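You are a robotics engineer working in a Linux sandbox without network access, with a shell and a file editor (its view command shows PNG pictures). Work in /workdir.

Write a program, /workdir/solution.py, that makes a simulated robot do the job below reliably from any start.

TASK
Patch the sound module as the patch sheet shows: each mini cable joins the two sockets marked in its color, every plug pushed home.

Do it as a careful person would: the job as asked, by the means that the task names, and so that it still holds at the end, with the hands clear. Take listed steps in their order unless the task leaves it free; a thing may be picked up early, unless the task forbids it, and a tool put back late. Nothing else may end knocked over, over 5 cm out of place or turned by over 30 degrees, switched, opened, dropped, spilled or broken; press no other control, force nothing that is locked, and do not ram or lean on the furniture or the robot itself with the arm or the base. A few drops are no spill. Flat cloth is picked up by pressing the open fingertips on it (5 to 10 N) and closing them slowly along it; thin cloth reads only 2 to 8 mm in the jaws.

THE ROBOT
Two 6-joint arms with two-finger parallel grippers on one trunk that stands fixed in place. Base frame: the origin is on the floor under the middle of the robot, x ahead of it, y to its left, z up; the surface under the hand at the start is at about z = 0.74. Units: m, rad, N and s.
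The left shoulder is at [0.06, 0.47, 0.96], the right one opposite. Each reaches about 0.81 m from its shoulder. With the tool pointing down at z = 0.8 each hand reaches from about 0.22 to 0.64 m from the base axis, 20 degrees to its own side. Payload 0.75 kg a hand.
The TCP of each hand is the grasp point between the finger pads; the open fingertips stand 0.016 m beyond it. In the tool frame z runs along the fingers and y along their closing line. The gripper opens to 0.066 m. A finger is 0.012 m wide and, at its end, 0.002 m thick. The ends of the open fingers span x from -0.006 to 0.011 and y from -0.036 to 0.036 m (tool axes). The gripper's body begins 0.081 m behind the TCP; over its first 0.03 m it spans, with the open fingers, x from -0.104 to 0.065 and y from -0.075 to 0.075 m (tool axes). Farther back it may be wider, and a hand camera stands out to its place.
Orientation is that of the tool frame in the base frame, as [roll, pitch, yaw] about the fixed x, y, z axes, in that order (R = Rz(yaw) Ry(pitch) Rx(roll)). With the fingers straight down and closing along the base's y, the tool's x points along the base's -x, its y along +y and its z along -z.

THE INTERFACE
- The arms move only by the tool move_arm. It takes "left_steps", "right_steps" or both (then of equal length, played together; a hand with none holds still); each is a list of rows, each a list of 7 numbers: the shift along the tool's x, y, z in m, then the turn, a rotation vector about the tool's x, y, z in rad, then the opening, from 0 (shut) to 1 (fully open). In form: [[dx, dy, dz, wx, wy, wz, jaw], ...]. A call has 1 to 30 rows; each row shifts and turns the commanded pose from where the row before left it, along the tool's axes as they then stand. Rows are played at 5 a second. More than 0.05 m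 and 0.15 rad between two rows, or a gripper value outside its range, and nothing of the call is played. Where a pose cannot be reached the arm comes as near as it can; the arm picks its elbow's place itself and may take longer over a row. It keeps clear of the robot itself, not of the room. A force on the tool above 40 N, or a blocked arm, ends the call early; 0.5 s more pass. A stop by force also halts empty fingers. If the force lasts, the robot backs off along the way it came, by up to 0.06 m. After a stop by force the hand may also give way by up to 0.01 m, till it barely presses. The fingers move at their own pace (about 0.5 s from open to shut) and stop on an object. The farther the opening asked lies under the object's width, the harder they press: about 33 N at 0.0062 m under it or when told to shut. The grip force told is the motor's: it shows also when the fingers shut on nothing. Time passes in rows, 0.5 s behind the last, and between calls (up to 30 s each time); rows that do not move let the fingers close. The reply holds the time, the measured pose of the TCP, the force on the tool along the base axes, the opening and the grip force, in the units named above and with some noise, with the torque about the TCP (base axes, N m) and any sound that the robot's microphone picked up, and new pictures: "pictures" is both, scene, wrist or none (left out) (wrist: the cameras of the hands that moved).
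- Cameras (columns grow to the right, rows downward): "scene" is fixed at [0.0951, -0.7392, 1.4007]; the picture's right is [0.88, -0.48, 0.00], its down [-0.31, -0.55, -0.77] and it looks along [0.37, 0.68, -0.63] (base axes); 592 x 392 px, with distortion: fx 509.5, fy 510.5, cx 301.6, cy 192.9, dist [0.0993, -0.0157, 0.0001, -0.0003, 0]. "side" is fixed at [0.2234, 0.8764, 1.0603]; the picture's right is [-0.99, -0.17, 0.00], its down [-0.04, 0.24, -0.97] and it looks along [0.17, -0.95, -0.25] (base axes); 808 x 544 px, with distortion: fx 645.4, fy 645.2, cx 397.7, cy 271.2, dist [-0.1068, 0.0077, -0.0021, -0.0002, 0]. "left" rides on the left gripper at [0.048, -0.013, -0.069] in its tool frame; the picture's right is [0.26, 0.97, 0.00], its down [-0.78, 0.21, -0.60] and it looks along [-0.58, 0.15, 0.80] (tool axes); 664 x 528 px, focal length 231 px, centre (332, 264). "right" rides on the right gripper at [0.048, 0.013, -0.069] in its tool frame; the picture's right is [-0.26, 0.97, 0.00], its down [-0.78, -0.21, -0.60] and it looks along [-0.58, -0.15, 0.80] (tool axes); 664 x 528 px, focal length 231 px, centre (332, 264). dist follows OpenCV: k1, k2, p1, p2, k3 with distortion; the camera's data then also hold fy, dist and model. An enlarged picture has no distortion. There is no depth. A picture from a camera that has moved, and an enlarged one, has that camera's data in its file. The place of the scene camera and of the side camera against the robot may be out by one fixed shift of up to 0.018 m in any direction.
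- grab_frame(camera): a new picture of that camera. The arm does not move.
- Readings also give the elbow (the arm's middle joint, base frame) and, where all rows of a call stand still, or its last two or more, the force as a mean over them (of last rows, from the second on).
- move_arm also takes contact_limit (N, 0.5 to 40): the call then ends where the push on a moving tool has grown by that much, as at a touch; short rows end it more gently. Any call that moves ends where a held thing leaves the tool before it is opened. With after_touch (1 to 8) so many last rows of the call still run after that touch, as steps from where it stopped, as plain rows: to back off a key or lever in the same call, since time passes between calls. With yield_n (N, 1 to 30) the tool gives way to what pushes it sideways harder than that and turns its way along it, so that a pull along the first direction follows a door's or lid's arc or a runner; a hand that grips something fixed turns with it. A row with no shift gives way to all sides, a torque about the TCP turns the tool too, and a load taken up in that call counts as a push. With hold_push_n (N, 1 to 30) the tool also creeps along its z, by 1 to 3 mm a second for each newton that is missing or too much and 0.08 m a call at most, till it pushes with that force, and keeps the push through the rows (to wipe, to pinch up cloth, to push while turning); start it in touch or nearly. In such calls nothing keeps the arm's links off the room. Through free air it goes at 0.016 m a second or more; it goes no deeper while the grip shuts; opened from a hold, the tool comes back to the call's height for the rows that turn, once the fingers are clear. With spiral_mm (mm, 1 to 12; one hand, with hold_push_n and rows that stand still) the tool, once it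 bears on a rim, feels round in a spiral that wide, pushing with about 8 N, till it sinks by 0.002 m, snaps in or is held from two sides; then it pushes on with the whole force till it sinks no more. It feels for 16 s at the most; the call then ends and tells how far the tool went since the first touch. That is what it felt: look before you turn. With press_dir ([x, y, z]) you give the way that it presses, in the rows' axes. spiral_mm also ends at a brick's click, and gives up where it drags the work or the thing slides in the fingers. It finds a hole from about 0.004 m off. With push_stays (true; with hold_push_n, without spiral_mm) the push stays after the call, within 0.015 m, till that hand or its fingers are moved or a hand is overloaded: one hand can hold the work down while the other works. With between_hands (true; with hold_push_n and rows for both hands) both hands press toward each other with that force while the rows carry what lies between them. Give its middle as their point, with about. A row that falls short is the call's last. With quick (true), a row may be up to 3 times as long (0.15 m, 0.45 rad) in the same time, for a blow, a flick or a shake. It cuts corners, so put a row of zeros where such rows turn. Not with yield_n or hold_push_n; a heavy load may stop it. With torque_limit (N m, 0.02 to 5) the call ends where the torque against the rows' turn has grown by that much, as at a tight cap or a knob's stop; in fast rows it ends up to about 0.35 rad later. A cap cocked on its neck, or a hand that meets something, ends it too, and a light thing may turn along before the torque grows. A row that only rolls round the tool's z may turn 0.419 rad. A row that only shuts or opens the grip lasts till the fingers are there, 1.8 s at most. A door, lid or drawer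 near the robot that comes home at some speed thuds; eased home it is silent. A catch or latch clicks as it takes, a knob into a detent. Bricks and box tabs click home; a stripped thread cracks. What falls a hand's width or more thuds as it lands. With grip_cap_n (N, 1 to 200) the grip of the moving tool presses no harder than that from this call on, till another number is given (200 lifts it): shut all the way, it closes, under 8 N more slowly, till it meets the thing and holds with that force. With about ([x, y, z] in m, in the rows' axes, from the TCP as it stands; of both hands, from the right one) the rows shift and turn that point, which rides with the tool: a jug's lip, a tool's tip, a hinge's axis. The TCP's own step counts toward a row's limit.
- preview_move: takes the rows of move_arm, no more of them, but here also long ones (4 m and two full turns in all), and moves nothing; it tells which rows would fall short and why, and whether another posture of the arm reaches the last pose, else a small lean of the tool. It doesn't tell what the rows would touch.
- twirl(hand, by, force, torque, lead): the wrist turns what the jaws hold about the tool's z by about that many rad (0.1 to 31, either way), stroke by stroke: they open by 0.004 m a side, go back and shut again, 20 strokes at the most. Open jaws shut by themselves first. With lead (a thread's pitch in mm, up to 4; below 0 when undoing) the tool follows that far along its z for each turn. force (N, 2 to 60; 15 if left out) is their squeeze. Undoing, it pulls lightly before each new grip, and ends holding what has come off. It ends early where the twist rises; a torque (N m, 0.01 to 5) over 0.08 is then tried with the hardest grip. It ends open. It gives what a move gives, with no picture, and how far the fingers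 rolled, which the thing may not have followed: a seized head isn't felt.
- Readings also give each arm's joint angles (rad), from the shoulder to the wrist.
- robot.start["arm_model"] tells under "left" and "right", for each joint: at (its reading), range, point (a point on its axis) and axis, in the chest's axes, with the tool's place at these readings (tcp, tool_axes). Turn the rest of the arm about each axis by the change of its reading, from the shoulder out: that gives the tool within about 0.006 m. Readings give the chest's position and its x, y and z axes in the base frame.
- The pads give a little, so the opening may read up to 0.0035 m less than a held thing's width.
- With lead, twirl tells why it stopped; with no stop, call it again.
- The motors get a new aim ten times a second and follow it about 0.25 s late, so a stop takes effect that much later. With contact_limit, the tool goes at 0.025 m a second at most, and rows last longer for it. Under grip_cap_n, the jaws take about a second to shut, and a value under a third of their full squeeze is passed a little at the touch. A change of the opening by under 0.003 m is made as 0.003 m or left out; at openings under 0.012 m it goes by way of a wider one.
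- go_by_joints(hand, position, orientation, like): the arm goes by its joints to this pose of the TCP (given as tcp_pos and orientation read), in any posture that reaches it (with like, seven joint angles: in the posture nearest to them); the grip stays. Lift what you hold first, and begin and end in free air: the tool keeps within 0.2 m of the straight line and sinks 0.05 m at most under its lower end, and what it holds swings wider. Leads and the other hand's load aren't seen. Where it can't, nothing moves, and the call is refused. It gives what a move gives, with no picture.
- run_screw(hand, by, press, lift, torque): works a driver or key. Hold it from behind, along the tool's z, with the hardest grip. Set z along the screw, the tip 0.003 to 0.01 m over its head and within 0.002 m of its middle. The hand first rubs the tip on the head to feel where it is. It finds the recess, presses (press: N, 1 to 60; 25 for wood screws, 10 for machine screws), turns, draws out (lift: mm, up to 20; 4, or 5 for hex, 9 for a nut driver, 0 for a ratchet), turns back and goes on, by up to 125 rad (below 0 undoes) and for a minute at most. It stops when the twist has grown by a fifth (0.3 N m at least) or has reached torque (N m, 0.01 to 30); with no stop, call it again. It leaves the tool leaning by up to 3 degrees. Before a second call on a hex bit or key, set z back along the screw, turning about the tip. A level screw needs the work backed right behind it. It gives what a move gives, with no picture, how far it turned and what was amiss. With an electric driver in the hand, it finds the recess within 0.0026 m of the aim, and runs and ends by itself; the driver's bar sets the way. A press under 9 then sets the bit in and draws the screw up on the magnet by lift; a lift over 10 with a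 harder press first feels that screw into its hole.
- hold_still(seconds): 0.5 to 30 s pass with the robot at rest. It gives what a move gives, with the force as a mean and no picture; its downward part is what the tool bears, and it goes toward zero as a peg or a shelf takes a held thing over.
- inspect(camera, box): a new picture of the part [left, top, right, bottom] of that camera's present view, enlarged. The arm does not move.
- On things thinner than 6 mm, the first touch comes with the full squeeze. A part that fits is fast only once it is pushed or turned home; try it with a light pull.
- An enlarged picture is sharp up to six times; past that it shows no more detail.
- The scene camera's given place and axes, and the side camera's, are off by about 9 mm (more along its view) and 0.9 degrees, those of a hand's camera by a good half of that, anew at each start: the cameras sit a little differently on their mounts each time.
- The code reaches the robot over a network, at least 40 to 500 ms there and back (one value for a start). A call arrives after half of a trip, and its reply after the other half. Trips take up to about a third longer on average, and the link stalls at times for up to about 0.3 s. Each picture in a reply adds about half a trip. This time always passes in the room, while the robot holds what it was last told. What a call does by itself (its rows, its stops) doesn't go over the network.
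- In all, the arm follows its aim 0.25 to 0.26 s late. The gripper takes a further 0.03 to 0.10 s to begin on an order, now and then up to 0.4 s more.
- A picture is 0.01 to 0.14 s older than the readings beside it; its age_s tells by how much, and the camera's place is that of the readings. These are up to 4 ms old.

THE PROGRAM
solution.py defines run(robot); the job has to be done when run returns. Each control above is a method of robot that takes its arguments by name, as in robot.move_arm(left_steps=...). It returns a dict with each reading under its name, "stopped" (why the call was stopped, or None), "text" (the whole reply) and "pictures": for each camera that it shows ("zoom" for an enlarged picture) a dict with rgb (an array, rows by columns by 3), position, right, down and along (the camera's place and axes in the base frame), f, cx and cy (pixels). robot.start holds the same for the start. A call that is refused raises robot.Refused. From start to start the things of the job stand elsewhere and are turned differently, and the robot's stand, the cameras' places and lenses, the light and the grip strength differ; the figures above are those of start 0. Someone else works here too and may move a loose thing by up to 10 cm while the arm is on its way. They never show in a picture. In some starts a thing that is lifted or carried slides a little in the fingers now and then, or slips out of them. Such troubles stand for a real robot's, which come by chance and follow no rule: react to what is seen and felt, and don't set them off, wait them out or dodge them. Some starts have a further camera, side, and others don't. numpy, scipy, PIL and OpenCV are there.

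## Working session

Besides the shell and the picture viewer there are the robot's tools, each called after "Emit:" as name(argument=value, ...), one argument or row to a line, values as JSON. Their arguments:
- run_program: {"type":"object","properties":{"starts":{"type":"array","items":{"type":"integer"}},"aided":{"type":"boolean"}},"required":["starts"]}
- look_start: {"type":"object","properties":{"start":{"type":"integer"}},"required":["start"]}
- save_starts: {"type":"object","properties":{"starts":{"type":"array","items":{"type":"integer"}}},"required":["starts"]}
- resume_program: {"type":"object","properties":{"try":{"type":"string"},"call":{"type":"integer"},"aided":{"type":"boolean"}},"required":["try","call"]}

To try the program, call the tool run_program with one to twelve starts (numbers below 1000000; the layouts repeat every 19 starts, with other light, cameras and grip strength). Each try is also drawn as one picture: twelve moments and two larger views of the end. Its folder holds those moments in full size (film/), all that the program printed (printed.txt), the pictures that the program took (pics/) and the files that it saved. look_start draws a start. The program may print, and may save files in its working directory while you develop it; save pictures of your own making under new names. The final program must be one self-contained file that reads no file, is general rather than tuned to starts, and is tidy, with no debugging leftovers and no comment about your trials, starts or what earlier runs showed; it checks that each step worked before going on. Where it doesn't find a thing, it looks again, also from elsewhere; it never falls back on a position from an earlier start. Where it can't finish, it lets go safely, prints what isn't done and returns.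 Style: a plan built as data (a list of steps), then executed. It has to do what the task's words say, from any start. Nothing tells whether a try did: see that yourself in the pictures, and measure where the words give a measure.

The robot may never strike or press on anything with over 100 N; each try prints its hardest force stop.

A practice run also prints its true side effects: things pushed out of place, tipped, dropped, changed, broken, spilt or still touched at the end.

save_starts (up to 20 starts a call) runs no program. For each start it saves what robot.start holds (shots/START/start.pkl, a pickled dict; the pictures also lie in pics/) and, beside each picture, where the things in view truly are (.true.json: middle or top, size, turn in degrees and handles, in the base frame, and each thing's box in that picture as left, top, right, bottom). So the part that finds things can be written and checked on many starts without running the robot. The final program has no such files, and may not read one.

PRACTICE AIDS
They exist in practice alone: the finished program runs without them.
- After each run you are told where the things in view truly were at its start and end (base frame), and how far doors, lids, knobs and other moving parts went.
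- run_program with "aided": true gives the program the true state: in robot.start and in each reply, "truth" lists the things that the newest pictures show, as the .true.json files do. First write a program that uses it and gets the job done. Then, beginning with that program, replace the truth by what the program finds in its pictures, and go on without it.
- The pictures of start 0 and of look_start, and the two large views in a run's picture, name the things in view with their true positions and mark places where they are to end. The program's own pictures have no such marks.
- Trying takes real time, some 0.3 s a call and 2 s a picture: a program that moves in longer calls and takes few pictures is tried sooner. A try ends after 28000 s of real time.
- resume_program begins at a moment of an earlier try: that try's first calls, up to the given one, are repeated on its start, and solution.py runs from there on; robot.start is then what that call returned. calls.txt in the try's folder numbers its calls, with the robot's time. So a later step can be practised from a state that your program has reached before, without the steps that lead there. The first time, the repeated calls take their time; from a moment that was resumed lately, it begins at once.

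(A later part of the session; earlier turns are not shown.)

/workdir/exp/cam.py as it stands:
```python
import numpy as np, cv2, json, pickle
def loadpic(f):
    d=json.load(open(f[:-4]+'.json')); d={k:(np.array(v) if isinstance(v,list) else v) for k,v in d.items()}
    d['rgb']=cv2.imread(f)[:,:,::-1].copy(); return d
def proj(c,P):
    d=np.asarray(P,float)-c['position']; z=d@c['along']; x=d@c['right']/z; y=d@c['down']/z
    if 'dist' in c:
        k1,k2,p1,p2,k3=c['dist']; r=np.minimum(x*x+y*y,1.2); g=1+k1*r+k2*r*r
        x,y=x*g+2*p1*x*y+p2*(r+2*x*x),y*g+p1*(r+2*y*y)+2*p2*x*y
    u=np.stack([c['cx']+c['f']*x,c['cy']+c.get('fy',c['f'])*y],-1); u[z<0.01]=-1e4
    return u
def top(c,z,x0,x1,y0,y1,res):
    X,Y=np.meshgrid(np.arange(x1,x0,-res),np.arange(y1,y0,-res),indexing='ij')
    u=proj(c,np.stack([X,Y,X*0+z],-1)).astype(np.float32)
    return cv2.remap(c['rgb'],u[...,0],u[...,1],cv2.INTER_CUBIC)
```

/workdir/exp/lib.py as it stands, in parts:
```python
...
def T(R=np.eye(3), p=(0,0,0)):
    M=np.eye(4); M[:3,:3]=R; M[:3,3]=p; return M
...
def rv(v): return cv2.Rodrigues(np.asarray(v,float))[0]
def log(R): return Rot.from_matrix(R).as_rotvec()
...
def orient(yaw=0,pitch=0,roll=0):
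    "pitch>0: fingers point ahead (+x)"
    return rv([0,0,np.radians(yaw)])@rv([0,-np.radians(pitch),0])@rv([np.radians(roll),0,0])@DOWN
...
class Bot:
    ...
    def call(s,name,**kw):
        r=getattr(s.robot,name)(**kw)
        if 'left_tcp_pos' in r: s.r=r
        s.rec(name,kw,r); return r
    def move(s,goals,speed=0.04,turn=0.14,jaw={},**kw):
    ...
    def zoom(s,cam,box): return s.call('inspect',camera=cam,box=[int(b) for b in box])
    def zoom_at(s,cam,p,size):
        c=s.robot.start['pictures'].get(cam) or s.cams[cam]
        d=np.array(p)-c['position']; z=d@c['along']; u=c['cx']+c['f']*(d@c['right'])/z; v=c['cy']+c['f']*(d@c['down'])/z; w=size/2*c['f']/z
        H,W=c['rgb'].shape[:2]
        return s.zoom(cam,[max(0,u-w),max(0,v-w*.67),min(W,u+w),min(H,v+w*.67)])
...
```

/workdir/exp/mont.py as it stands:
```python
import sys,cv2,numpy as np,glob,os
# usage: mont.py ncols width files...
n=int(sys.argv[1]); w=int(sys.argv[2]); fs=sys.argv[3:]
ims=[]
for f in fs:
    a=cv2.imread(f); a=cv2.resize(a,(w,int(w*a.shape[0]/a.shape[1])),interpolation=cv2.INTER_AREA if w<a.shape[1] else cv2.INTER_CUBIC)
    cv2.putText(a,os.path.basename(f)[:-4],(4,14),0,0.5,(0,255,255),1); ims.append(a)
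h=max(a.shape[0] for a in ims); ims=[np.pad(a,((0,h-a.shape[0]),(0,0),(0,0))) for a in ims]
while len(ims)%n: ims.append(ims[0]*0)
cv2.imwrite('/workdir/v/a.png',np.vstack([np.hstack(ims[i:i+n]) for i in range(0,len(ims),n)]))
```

Emit:
run_program(
  starts=[0],
)

```text
start 0: the program ran to its end; ended at 6 s after 9 calls; force stops 0; side effects: none; picture: runs/005_start0/film.png
truly, at the start (base frame, m): yellow mini cable middle [0.493, 0.395, 0.742]; yellow mini plug middle [0.394, 0.391, 0.745], turned -76.0 degrees; yellow mini plug middle [0.403, 0.354, 0.745], turned -76.0 degrees; green mini cable middle [0.554, 0.212, 0.742]; green mini plug middle [0.501, 0.23, 0.745], turned -100.0 degrees; green mini plug middle [0.494, 0.192, 0.745], turned -100.0 degrees; red mini cable middle [0.402, -0.258, 0.747]; red mini plug middle [0.305, -0.271, 0.745], turned -70.0 degrees; red mini plug middle [0.318, -0.306, 0.745], turned -70.0 degrees; purple mini cable middle [0.44, 0.289, 0.742]; purple mini plug middle [0.345, 0.263, 0.745], turned -64.0 degrees; purple mini plug middle [0.361, 0.229, 0.745], turned -64.0 degrees; blue mini cable middle [0.491, -0.252, 0.742]; blue mini plug middle [0.406, -0.2, 0.745], turned -110.0 degrees; blue mini plug middle [0.393, -0.236, 0.745], turned -110.0 degrees; orange mini cable middle [0.488, -0.416, 0.742]
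truly, at the end (base frame, m): yellow mini cable middle [0.493, 0.395, 0.742]; yellow mini plug middle [0.394, 0.391, 0.745], turned -76.0 degrees; yellow mini plug middle [0.403, 0.354, 0.745], turned -76.0 degrees; green mini cable middle [0.554, 0.212, 0.742]; green mini plug middle [0.501, 0.23, 0.745], turned -100.0 degrees; green mini plug middle [0.494, 0.192, 0.745], turned -100.0 degrees; red mini cable middle [0.402, -0.258, 0.747]; red mini plug middle [0.305, -0.271, 0.745], turned -70.0 degrees; red mini plug middle [0.318, -0.306, 0.745], turned -70.0 degrees; purple mini cable middle [0.44, 0.289, 0.742]; purple mini plug middle [0.345, 0.263, 0.745], turned -64.0 degrees; purple mini plug middle [0.361, 0.229, 0.745], turned -64.0 degrees; blue mini cable middle [0.491, -0.252, 0.742]; blue mini plug middle [0.406, -0.2, 0.745], turned -110.0 degrees; blue mini plug middle [0.393, -0.236, 0.745], turned -110.0 degrees; orange mini cable middle [0.488, -0.416, 0.742]
t=1.8 left p=[0.3458 0.2581 0.8516] dp=[ 0.8 -4.9  6.1] dr=[-0.5 -0.1 -0.3] F=[1.9, -1.2, 0.8] op=0.036 gf=0.0 None
t=3.0 left p=[0.3478 0.2594 0.7829] dp=[ 2.8 -3.6  7.4] dr=[-0.9 -0.5  0.1] F=[1.6, -0.3, 1.6] op=0.036 gf=0.1 None
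t=6.0 left p=[0.3477 0.2597 0.7566] dp=[ 2.7 -3.3 11.1] dr=[-0.7 -0.5  0.2] F=[-1.0, -0.4, 3.9] op=0.0362 gf=0.8 stopped in row 8 (left hand): the force on the tool changed by as much as was asked; the commanded pose now lies on the row's line, as far along as the tool got
    ["stopped in row 8 (left hand): the force on the tool changed by as much as was asked; the commanded pose now lies on the row's line, as far along as the tool got"]
```

```bash
cd /workdir; python3 exp/mont.py 3 600 $(ls runs/005_start0/pics/*.png | grep -v 000_ )
```

```text
(no output)
```

View /workdir/v/a.png

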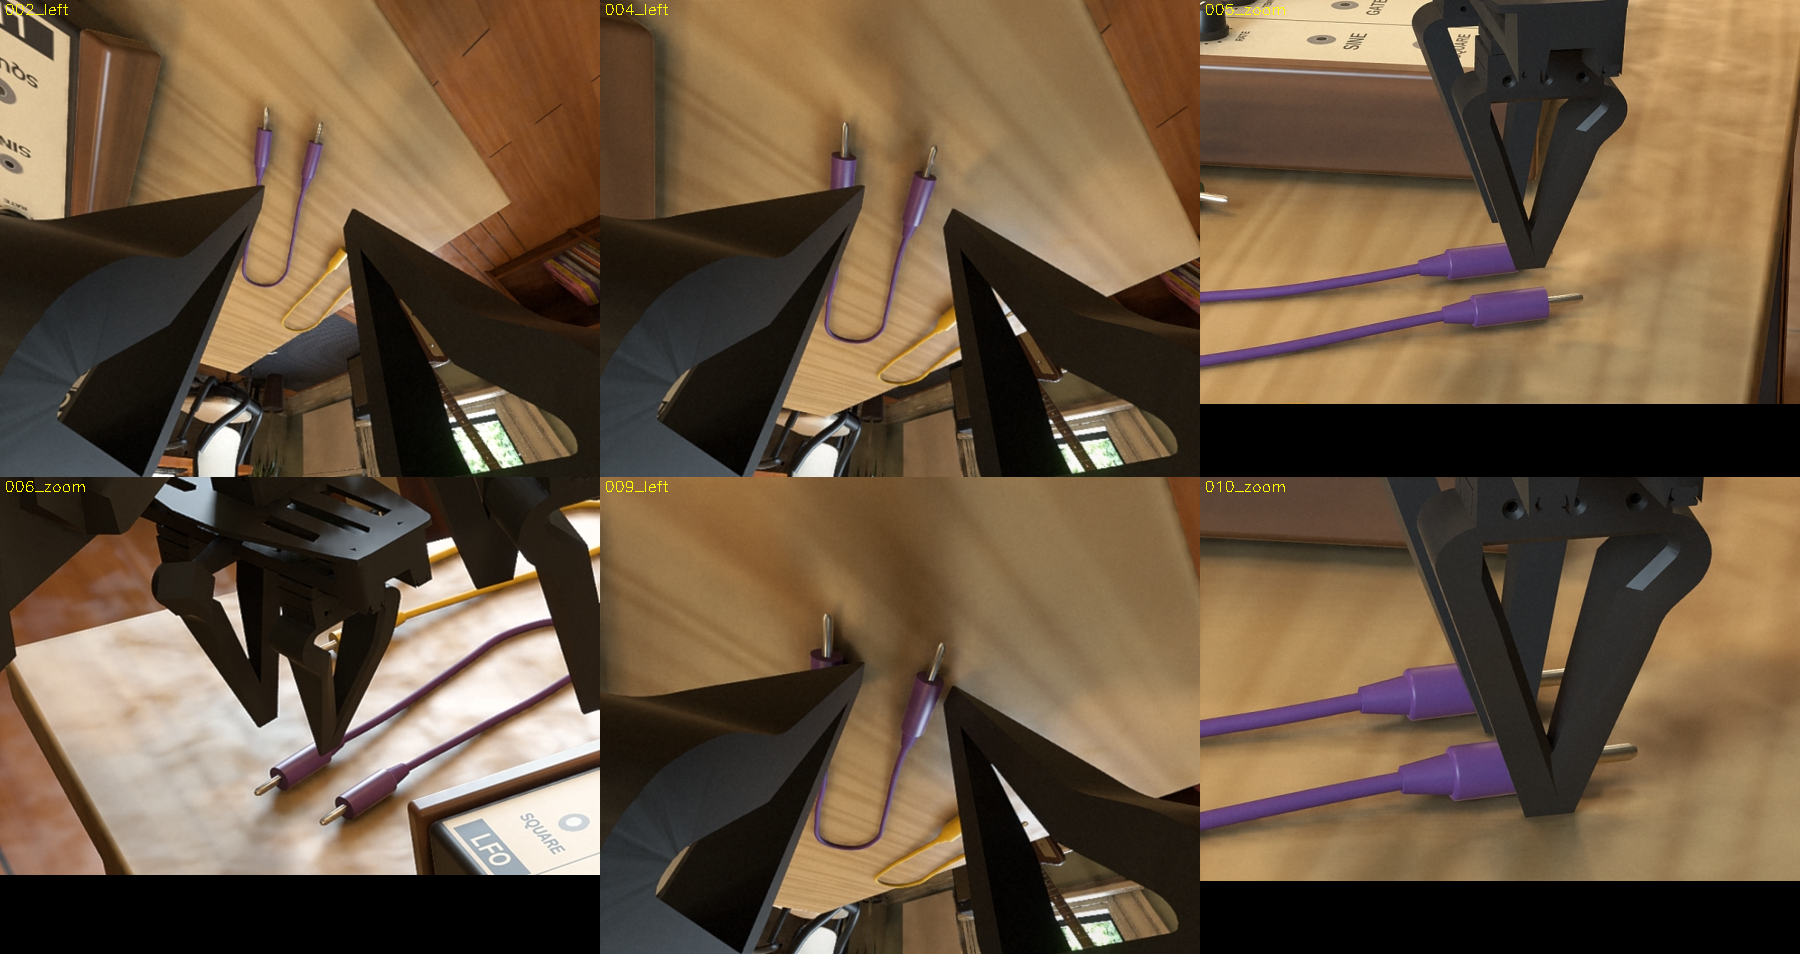

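```bash
cd /workdir; cat > solution.py <<'E'
import sys; sys.path.insert(0,'/workdir/exp')
from lib import *
def run(robot):
    b=Bot(robot)
    p=np.array([0.345,0.263,0.7455]); a=np.radians(26); ax=-np.array([np.cos(a),np.sin(a),0])
    R=orient(26,0); p=p+R[:,1]*0.009-ax*0.003
    b.move({'left':T(R,p+[0,0,0.03])},jaw={'left':0.55})
    b.move({'left':T(R,p+[0,0,0.005])},speed=0.01)
    b.move({'left':T(R,p+[0,0,0.005])},jaw={'left':0})
    b.zoom('left',[270,150,400,270])
    for z in (0.06,0.15):
        b.move({'left':T(R,p+[0,0,z])},speed=0.03)
        b.zoom_at('side',p+[0.05,0,0.08],0.4)
    b.zoom('left',[270,150,400,270])
    b.move({'left':T(R,p+[0,0,0.3])},speed=0.03)
    for i in range(3): b.zoom_at('side',p+[0.05,0,0.17],0.55)
    b.move({'left':T(orient(26,70),p+[0.05,0,0.36])},speed=0.03)
    for i in range(4): b.zoom_at('side',p+[0.05,0,0.17],0.6)
    b.call('grab_frame',camera='left')
    b.call('grab_frame',camera='scene')
E
```

```text
(no output)
```

Emit:
run_program(
  starts=[0],
)

```text
start 0: the program ran to its end; ended at 13 s after 20 calls; force stops 0; side effects: purple mini a is still touched; picture: runs/006_start0/film.png
truly, at the start (base frame, m): yellow mini cable middle [0.493, 0.395, 0.742]; yellow mini plug middle [0.394, 0.391, 0.745], turned -76.0 degrees; yellow mini plug middle [0.403, 0.354, 0.745], turned -76.0 degrees; green mini cable middle [0.554, 0.212, 0.742]; green mini plug middle [0.501, 0.23, 0.745], turned -100.0 degrees; green mini plug middle [0.494, 0.192, 0.745], turned -100.0 degrees; red mini cable middle [0.402, -0.258, 0.747]; red mini plug middle [0.305, -0.271, 0.745], turned -70.0 degrees; red mini plug middle [0.318, -0.306, 0.745], turned -70.0 degrees; purple mini cable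 middle [0.44, 0.289, 0.742]; purple mini plug middle [0.345, 0.263, 0.745], turned -64.0 degrees; purple mini plug middle [0.361, 0.229, 0.745], turned -64.0 degrees; blue mini cable middle [0.491, -0.252, 0.742]; blue mini plug middle [0.406, -0.2, 0.745], turned -110.0 degrees; blue mini plug middle [0.393, -0.236, 0.745], turned -110.0 degrees; orange mini cable middle [0.488, -0.416, 0.742]
truly, at the end (base frame, m): yellow mini cable middle [0.493, 0.395, 0.742]; yellow mini plug middle [0.394, 0.391, 0.745], turned -76.0 degrees; yellow mini plug middle [0.403, 0.354, 0.745], turned -76.0 degrees; green mini cable middle [0.554, 0.212, 0.742]; green mini plug middle [0.501, 0.23, 0.745], turned -100.0 degrees; green mini plug middle [0.494, 0.192, 0.745], turned -100.0 degrees; red mini cable middle [0.402, -0.258, 0.747]; red mini plug middle [0.305, -0.271, 0.745], turned -70.0 degrees; red mini plug middle [0.318, -0.306, 0.745], turned -70.0 degrees; purple mini cable middle [0.441, 0.297, 1.022]; purple mini plug middle [0.399, 0.272, 1.107], turned -70.0 degrees; purple mini plug middle [0.449, 0.279, 0.853], turned 100.0 degrees; blue mini cable middle [0.491, -0.252, 0.742]; blue mini plug middle [0.406, -0.2, 0.745], turned -110.0 degrees; blue mini plug middle [0.393, -0.236, 0.745], turned -110.0 degrees; orange mini cable middle [0.488, -0.416, 0.742]
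t=2.2 left p=[0.3463 0.2675 0.7836] dp=[ 2.549  -4.9043  8.1   ] dr=[-0.9 -0.8 -0.2] F=[1.3, -0.8, 1.5] op=0.036 gf=0.0 None
t=3.5 left p=[0.3461 0.2689 0.7569] dp=[ 2.349  -3.5043  6.4   ] dr=[-0.8 -0.6 -0. ] F=[-0.2, 0.2, 4.1] op=0.0362 gf=0.6 None
t=4.5 left p=[0.3442 0.2741 0.7563] dp=[0.449  1.6957 5.8   ] dr=[-0.   0.1 -0.2] F=[-4.0, 6.5, 11.4] op=0.0097 gf=32.6 None
t=5.7 left p=[0.3387 0.2747 0.7976] dp=[-5.051   2.2957 -7.9   ] dr=[ 0.3  1.2 -0.1] F=[-1.3, 0.5, -3.1] op=0.0097 gf=32.7 None
t=7.1 left p=[0.3407 0.2729 0.8876] dp=[-3.051   0.4957 -7.9   ] dr=[ 0.2  1.2 -0.2] F=[-0.5, -0.4, -3.2] op=0.0097 gf=33.5 None
t=9.3 left p=[0.3421 0.2729 1.0358] dp=[-1.651   0.4957 -9.7   ] dr=[ 0.1  1.3 -0.2] F=[-0.3, 0.0, -3.0] op=0.0097 gf=33.2 None
t=12.3 left p=[0.3917 0.2739 1.1088] dp=[-2.051   1.4957  3.3   ] dr=[-1.6  0.3  0. ] F=[0.8, 0.0, 1.6] op=0.0097 gf=32.8 None
```

```bash
cd /workdir; python3 exp/mont.py 4 500 $(ls runs/006_start0/pics/*.png | grep -v 000_ | head -12); cat runs/006_start0/calls.txt | tr '\n' ';'
```

```text
1 2.2 s move_arm;2 3.5 s move_arm;3 4.5 s move_arm;4 4.6 s inspect;5 5.7 s move_arm;6 5.8 s inspect;7 7.1 s move_arm;8 7.2 s inspect;9 7.4 s inspect;10 9.3 s move_arm;11 9.4 s inspect;12 9.6 s inspect;13 9.8 s inspect;14 12.3 s move_arm;15 12.4 s inspect;16 12.6 s inspect;17 12.8 s inspect;18 13.0 s inspect;19 13.2 s grab_frame;20 13.4 s grab_frame;
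```

View /workdir/v/a.png

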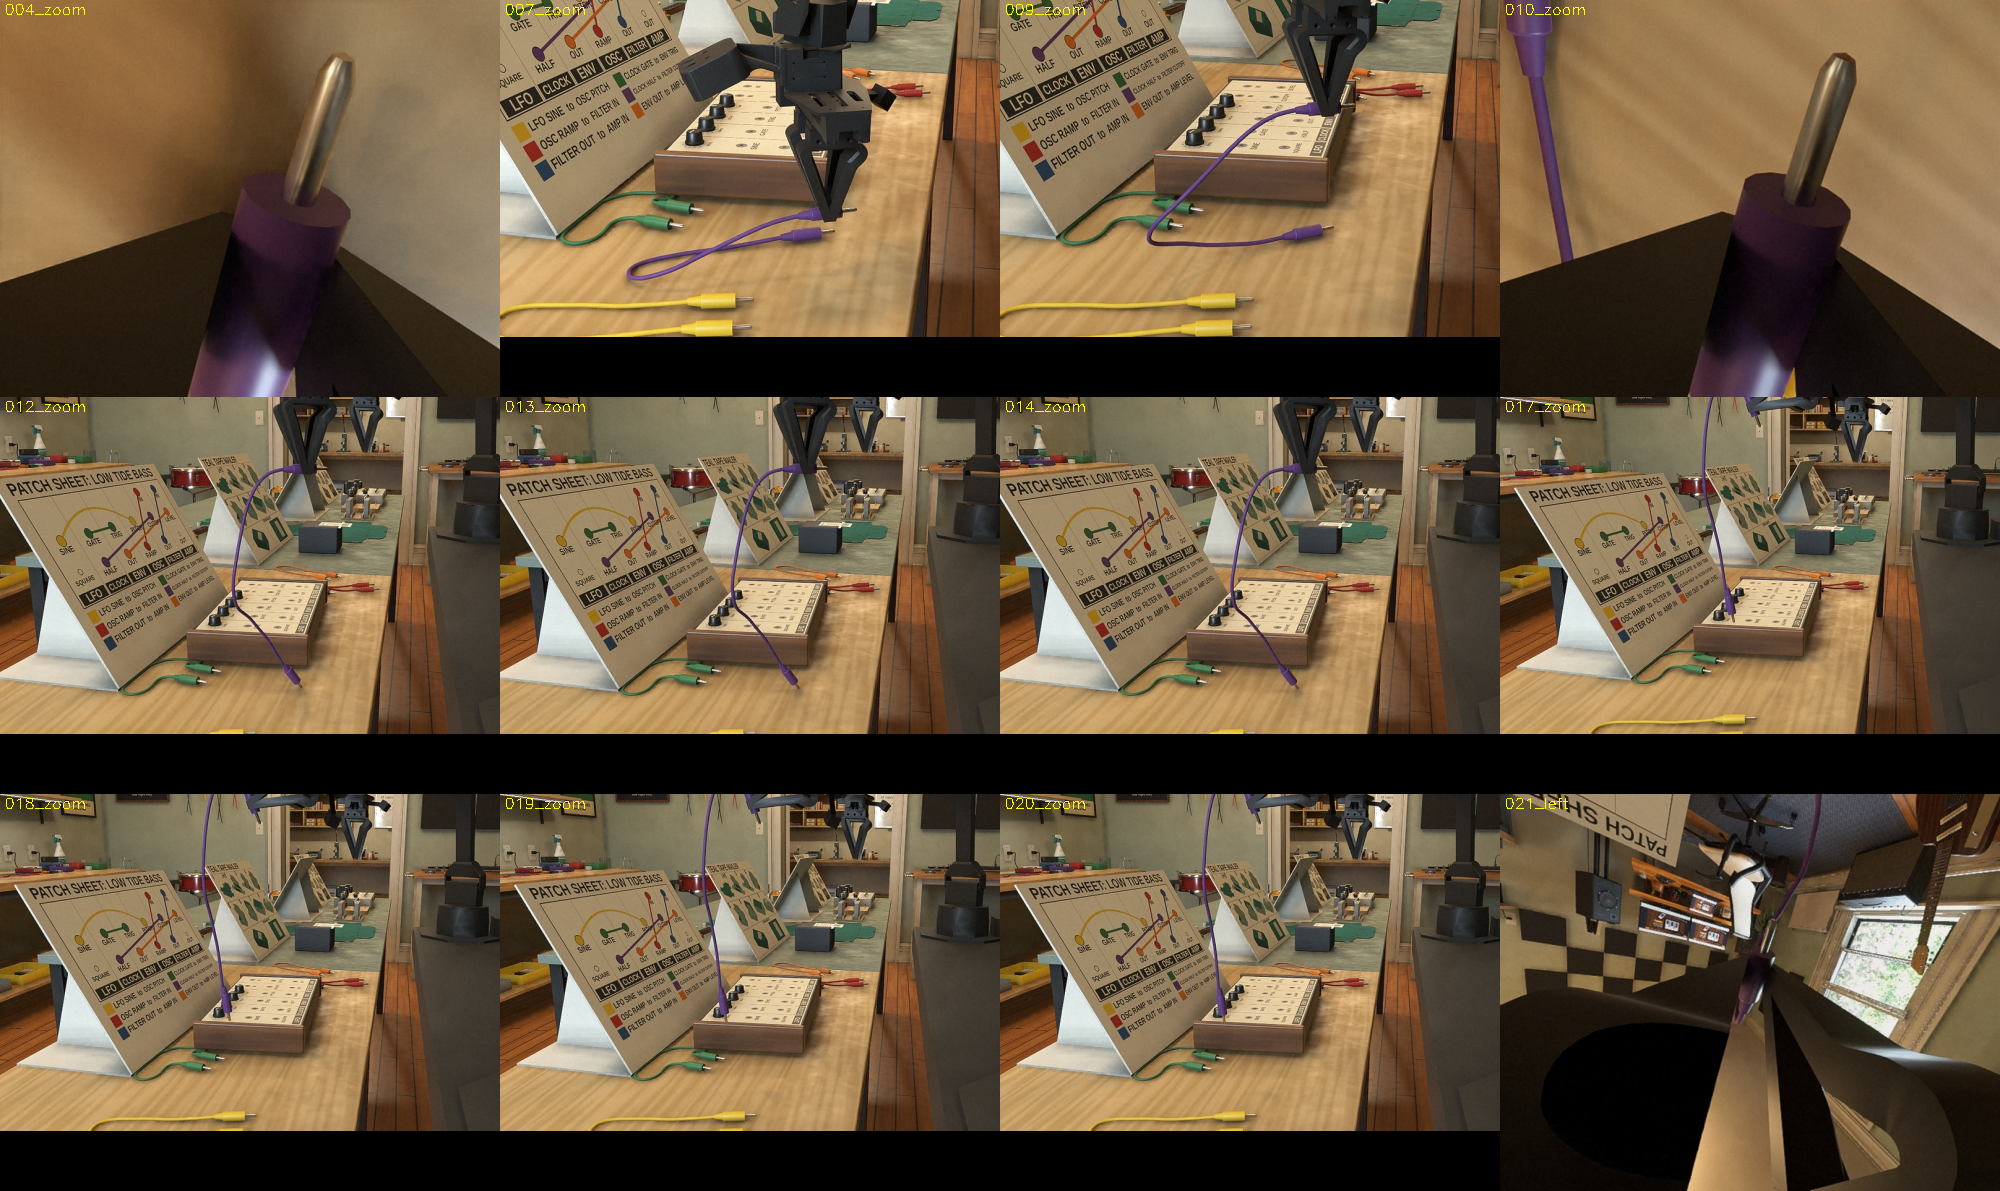

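```bash
cd /workdir
cat > solution.py <<'E'
import sys; sys.path.insert(0,'/workdir/exp')
from lib import *
def run(robot):
    b=Bot(robot)
    b.call('grab_frame',camera='left')
    b.move({'right':T(orient(0,0),[0.30,-0.3,1.0])})
    p=np.array([0.345,0.263,0.7455]); a=np.radians(26); ax=-np.array([np.cos(a),np.sin(a),0])
    R=orient(26,-38); p=p+R[:,1]*0.008-ax*0.002; p[2]=0.744; p=p-R[:,2]*0.016
    b.move({'left':T(R,p+[0,0,0.03])},jaw={'left':0.55})
    b.call('grab_frame',camera='left')
    b.move({'left':T(R,p+[0,0,-0.005])},speed=0.01)
    b.call('grab_frame',camera='left')
    b.zoom_at('side',p+[0.05,0,0.04],0.3)
    b.move({'left':b.cmd['left']},jaw={'left':0})
    b.zoom('left',[270,150,400,270])
    b.move({'left':T(R,p+[0,0,0.1])},speed=0.03)
    b.zoom_at('side',p+[0.0,0,0.1],0.12)
    s=np.array([0.410,0.066,0.785]); R=orient(0,52)
    b.move({'left':T(R,s-R[:,2]*0.013+[0,0,0.027+0.07])},speed=0.03)
    b.call('grab_frame',camera='left')
    b.move({'left':T(R,s-R[:,2]*0.013+[0,0,0.027+0.015])},speed=0.02)
    b.call('grab_frame',camera='left')
    b.zoom('left',[280,140,420,260])
    b.zoom('left',[150,20,520,260])
    b.zoom_at('side',s+[0.0,0,0.03],0.12)
    b.zoom_at('side',s+[0.0,0,0.05],0.5)
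    b.zoom_at('scene',s+[0.0,0,0.05],0.4)
E
```

```text
(no output)
```

Emit:
run_program(
  starts=[0],
)

```text
start 0: the program ran to its end; ended at 14 s after 20 calls; force stops 0; side effects: purple mini a is still touched; purple mini a does not stay where it was left; picture: runs/007_start0/film.png
truly, at the start (base frame, m): yellow mini cable middle [0.493, 0.395, 0.742]; yellow mini plug middle [0.394, 0.391, 0.745], turned -76.0 degrees; yellow mini plug middle [0.403, 0.354, 0.745], turned -76.0 degrees; green mini cable middle [0.554, 0.212, 0.742]; green mini plug middle [0.501, 0.23, 0.745], turned -100.0 degrees; green mini plug middle [0.494, 0.192, 0.745], turned -100.0 degrees; red mini cable middle [0.402, -0.258, 0.747]; red mini plug middle [0.305, -0.271, 0.745], turned -70.0 degrees; red mini plug middle [0.318, -0.306, 0.745], turned -70.0 degrees; purple mini cable middle [0.44, 0.289, 0.742]; purple mini plug middle [0.345, 0.263, 0.745], turned -64.0 degrees; purple mini plug middle [0.361, 0.229, 0.745], turned -64.0 degrees; blue mini cable middle [0.491, -0.252, 0.742]; blue mini plug middle [0.406, -0.2, 0.745], turned -110.0 degrees; blue mini plug middle [0.393, -0.236, 0.745], turned -110.0 degrees; orange mini cable middle [0.488, -0.416, 0.742]
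truly, at the end (base frame, m): yellow mini cable middle [0.493, 0.395, 0.742]; yellow mini plug middle [0.394, 0.391, 0.745], turned -76.0 degrees; yellow mini plug middle [0.403, 0.354, 0.745], turned -76.0 degrees; green mini cable middle [0.554, 0.213, 0.742]; green mini plug middle [0.501, 0.23, 0.746], turned -100.0 degrees; green mini plug middle [0.495, 0.195, 0.745], turned -101.0 degrees; red mini cable middle [0.402, -0.258, 0.747]; red mini plug middle [0.305, -0.271, 0.745], turned -70.0 degrees; red mini plug middle [0.318, -0.306, 0.745], turned -70.0 degrees; purple mini cable middle [0.488, 0.118, 0.878]; purple mini plug middle [0.408, 0.056, 0.837], turned -100.0 degrees; purple mini plug middle [0.525, 0.178, 0.763], turned 47.0 degrees; blue mini cable middle [0.491, -0.252, 0.742]; blue mini plug middle [0.406, -0.2, 0.745], turned -110.0 degrees; blue mini plug middle [0.393, -0.236, 0.745], turned -110.0 degrees; orange mini cable middle [0.488, -0.416, 0.742]
t=1.6 right p=[ 0.3    -0.2976  0.9991] dp=[ 0.   2.4 -0.9] dr=[-0.3  0.6  0. ] F=[3.8, 2.6, 0.4] op=0.0661 gf=0.0 None
t=3.8 left p=[0.3537 0.2715 0.7923] dp=[ 1.5557 -3.8853  5.6918] dr=[-0.8 -0.6 -0.4] F=[0.3, -0.3, 1.5] op=0.036 gf=0.1 None
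t=5.4 left p=[0.3502 0.2732 0.757 ] dp=[-1.9443 -2.1853  5.3918] dr=[-0.6  0.2 -0.3] F=[-6.2, 1.2, 4.6] op=0.0362 gf=0.7 None
t=6.8 left p=[0.3503 0.2738 0.7569] dp=[-1.8443 -1.5853  5.2918] dr=[-0.6  0.4 -0.1] F=[-4.0, 3.5, 6.3] op=0.0097 gf=32.7 None
t=8.4 left p=[0.3485 0.2738 0.8478] dp=[-3.6443 -1.5853 -8.8082] dr=[-0.3  1.6  0.2] F=[-0.6, 0.8, -3.2] op=0.0097 gf=32.8 None
t=11.7 left p=[0.3988 0.0678 0.8918] dp=[-0.9559  1.8     1.7964] dr=[-0.4  0.3  0.4] F=[-1.7, 5.6, 0.6] op=0.0097 gf=33.0 None
t=13.1 left p=[0.4018 0.0633 0.8433] dp=[ 2.0441 -2.7     8.2964] dr=[-0.9 -0.4  0.3] F=[0.6, -0.8, 1.2] op=0.0097 gf=33.8 None
```

```bash
cd /workdir; python3 exp/mont.py 4 500 $(ls runs/007_start0/pics/*.png | grep -v 000_ | tail -12); cat runs/007_start0/calls.txt | tr '\n' ';'
```

```text
1 0.1 s grab_frame;2 1.6 s move_arm;3 3.8 s move_arm;4 4.0 s grab_frame;5 5.4 s move_arm;6 5.5 s grab_frame;7 5.7 s inspect;8 6.8 s move_arm;9 6.9 s inspect;10 8.4 s move_arm;11 8.6 s inspect;12 11.7 s move_arm;13 11.8 s grab_frame;14 13.1 s move_arm;15 13.2 s grab_frame;16 13.4 s inspect;17 13.5 s inspect;18 13.7 s inspect;19 13.9 s inspect;20 14.1 s inspect;
```

View /workdir/v/a.png

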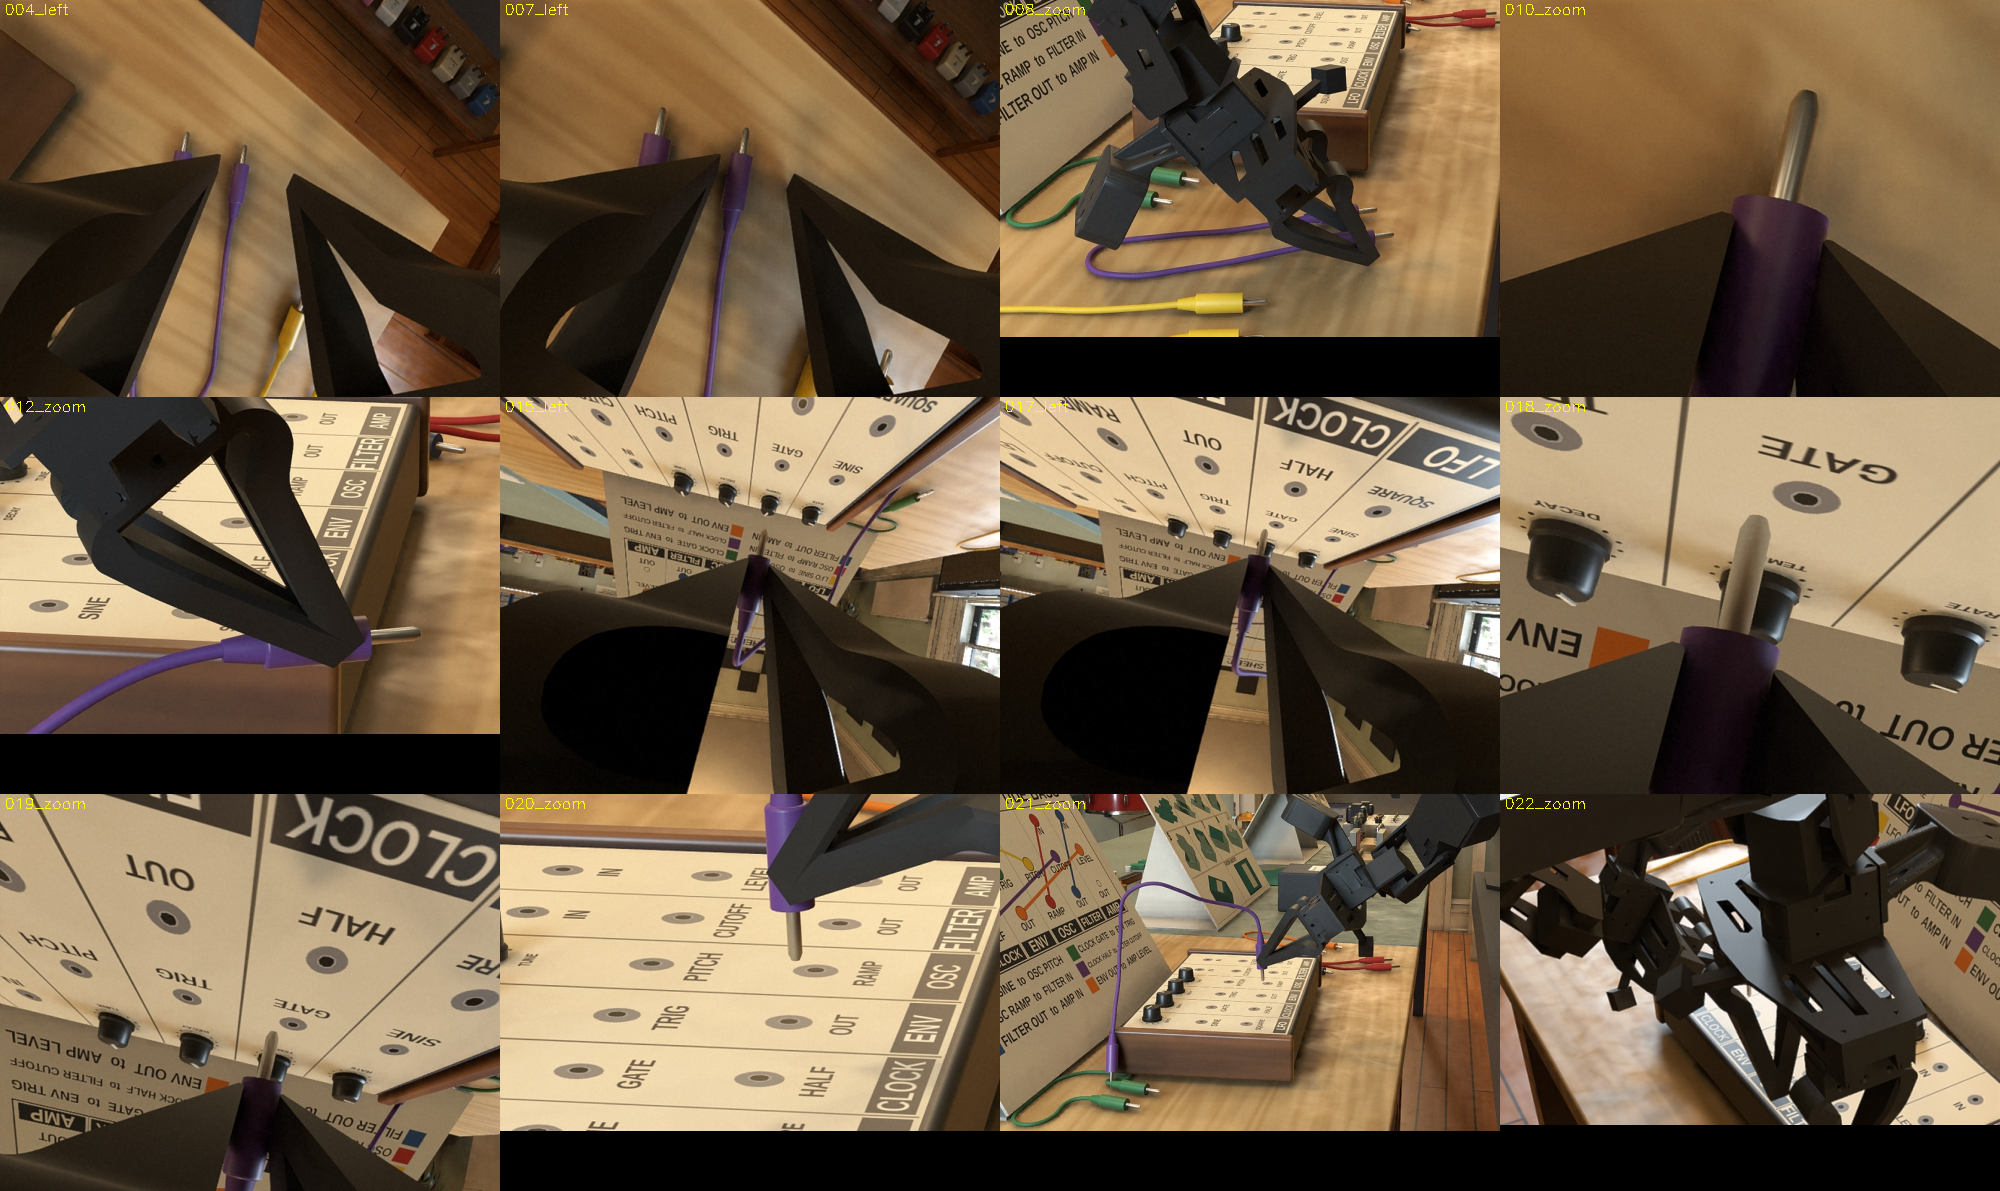

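```bash
cd /workdir; cat > exp/geo.py <<'E'
import sys; sys.path.insert(0,'exp')
from cam import *
from lib import *
from scipy.optimize import least_squares
from scipy.ndimage import map_coordinates
S=[(r,c) for r in range(3) for c in range(6) if r<2 or c>3]
def campose(c): return T(np.array([c['right'],c['down'],c['along']]).T,c['position'])
def pr(c,M,P):
    d=P@M[:3,:3].T+M[:3,3]; return d[...,:2]/d[...,2:]*c['f']+[c['cx'],c['cy']]
def sock(r,c,px=0.045,py=0.048): return np.array([(r-1)*px,(2.5-c)*py,0])
def fit(c,obs,px=0.045):
    K=np.array([[c['f'],0,c['cx']],[0,c['f'],c['cy']],[0,0,1]])
    P=np.array([sock(*k,px) for k in obs]); U=np.array(list(obs.values()),float)
    _,r,t=cv2.solvePnP(P,U,K,None,flags=cv2.SOLVEPNP_IPPE); r,t=cv2.solvePnPRefineLM(P,U,K,None,r,t)
    M=T(rv(r),t.ravel()); return M,np.sqrt(((pr(c,M,P)-U)**2).mean())
def refine(c,M,keys,px):
    g=cv2.GaussianBlur(c['rgb'].astype(np.float32).mean(2),(0,0),0.7); obs={}; rad=[]
    for k in keys:
        a=np.linspace(0,2*np.pi,48,endpoint=False); rr=np.arange(0.004,0.008,0.00002)
        D=np.stack([np.cos(a),np.sin(a),0*a],-1); u=pr(c,M,sock(*k,px)+D[:,None]*rr[None,:,None])
        v=map_coordinates(g,[u[...,1]-.5,u[...,0]-.5],order=3); e=rr[np.argmax(np.gradient(v,axis=1),1)]
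        s=least_squares(lambda x:(D[:,:2]@x[:2]+x[2]-e)*1e3,[0,0,0.006],loss='cauchy',f_scale=0.1).x
        obs[k]=pr(c,M,sock(*k,px)+[s[0],s[1],0]); rad.append(s[2])
    return obs,np.array(rad)
if __name__=='__main__':
  k=664/500
  for f,obs in [('runs/007_start0/pics/019_zoom.png',{(0,1):(326*k,166*k),(0,2):(167*k,122*k),(0,0):(474*k,207*k),(1,0):(393*k,255*k),(1,1):(292*k,230*k),(1,2):(186*k,203*k),(1,3):(76*k,174*k)}),
   ('runs/004_start0/pics/005_left.png',{(0,5):(164,128),(0,4):(222,151),(0,3):(274,173),(0,2):(322,193),(0,1):(367,211),(0,0):(408,228),(1,0):(387,264),(1,1):(348,250),(1,2):(307,234),(1,3):(262,218),(1,5):(161,181)}),
   ('runs/003_start0/pics/058_zoom.png',{(0,5):(68,241),(0,4):(157,257),(0,3):(243,272),(0,2):(325,286),(0,1):(403,300),(0,0):(478,314),(1,0):(468,376),(1,1):(399,365)})]:
    c=loadpic(f); M,e=fit(c,obs)
    for i in range(3): obs,rad=refine(c,M,obs,0.045); M,e=fit(c,obs)
    print(f,e,rad.mean(),[ (px,round(fit(c,obs,px)[1],3)) for px in (0.044,0.045,0.0455,0.046,0.047,0.048)])
    W=campose(c)@M; print(W[:3,3],np.degrees(log(W[:3,:3])))
    X,Y=np.meshgrid(np.arange(0.08,-0.11,-0.0002),np.arange(0.175,-0.175,-0.0002),indexing='ij')
    u=(pr(c,M,np.stack([X,Y,0*X],-1))-.5).astype(np.float32)
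    cv2.imwrite('v/'+f[-12:],cv2.remap(c['rgb'],u[...,0],u[...,1],cv2.INTER_CUBIC)[:,:,::-1])
E
python3 exp/geo.py; python3 exp/mont.py 1 1750 v/019_zoom.png v/058_zoom.png
```

```text
runs/007_start0/pics/019_zoom.png 0.4297061208654076 0.006124825153619594 [(0.044, np.float64(0.915)), (0.045, np.float64(0.43)), (0.0455, np.float64(0.194)), (0.046, np.float64(0.091)), (0.047, np.float64(0.544)), (0.048, np.float64(1.019))]
[0.4589 0.0096 0.7832] [ 0.0921 -0.223   5.345 ]
runs/004_start0/pics/005_left.png 0.28536338647842285 0.006083938834809516 [(0.044, np.float64(0.588)), (0.045, np.float64(0.285)), (0.0455, np.float64(0.139)), (0.046, np.float64(0.038)), (0.047, np.float64(0.302)), (0.048, np.float64(0.578))]
[0.4582 0.0014 0.7919] [-0.128  -0.3743  3.3409]
runs/003_start0/pics/058_zoom.png 0.10930505394195522 0.006108617614499306 [(0.044, np.float64(0.198)), (0.045, np.float64(0.109)), (0.0455, np.float64(0.073)), (0.046, np.float64(0.049)), (0.047, np.float64(0.081)), (0.048, np.float64(0.148))]
[ 0.4562 -0.0001  0.7889] [-0.1807 -1.0369  3.9548]
```

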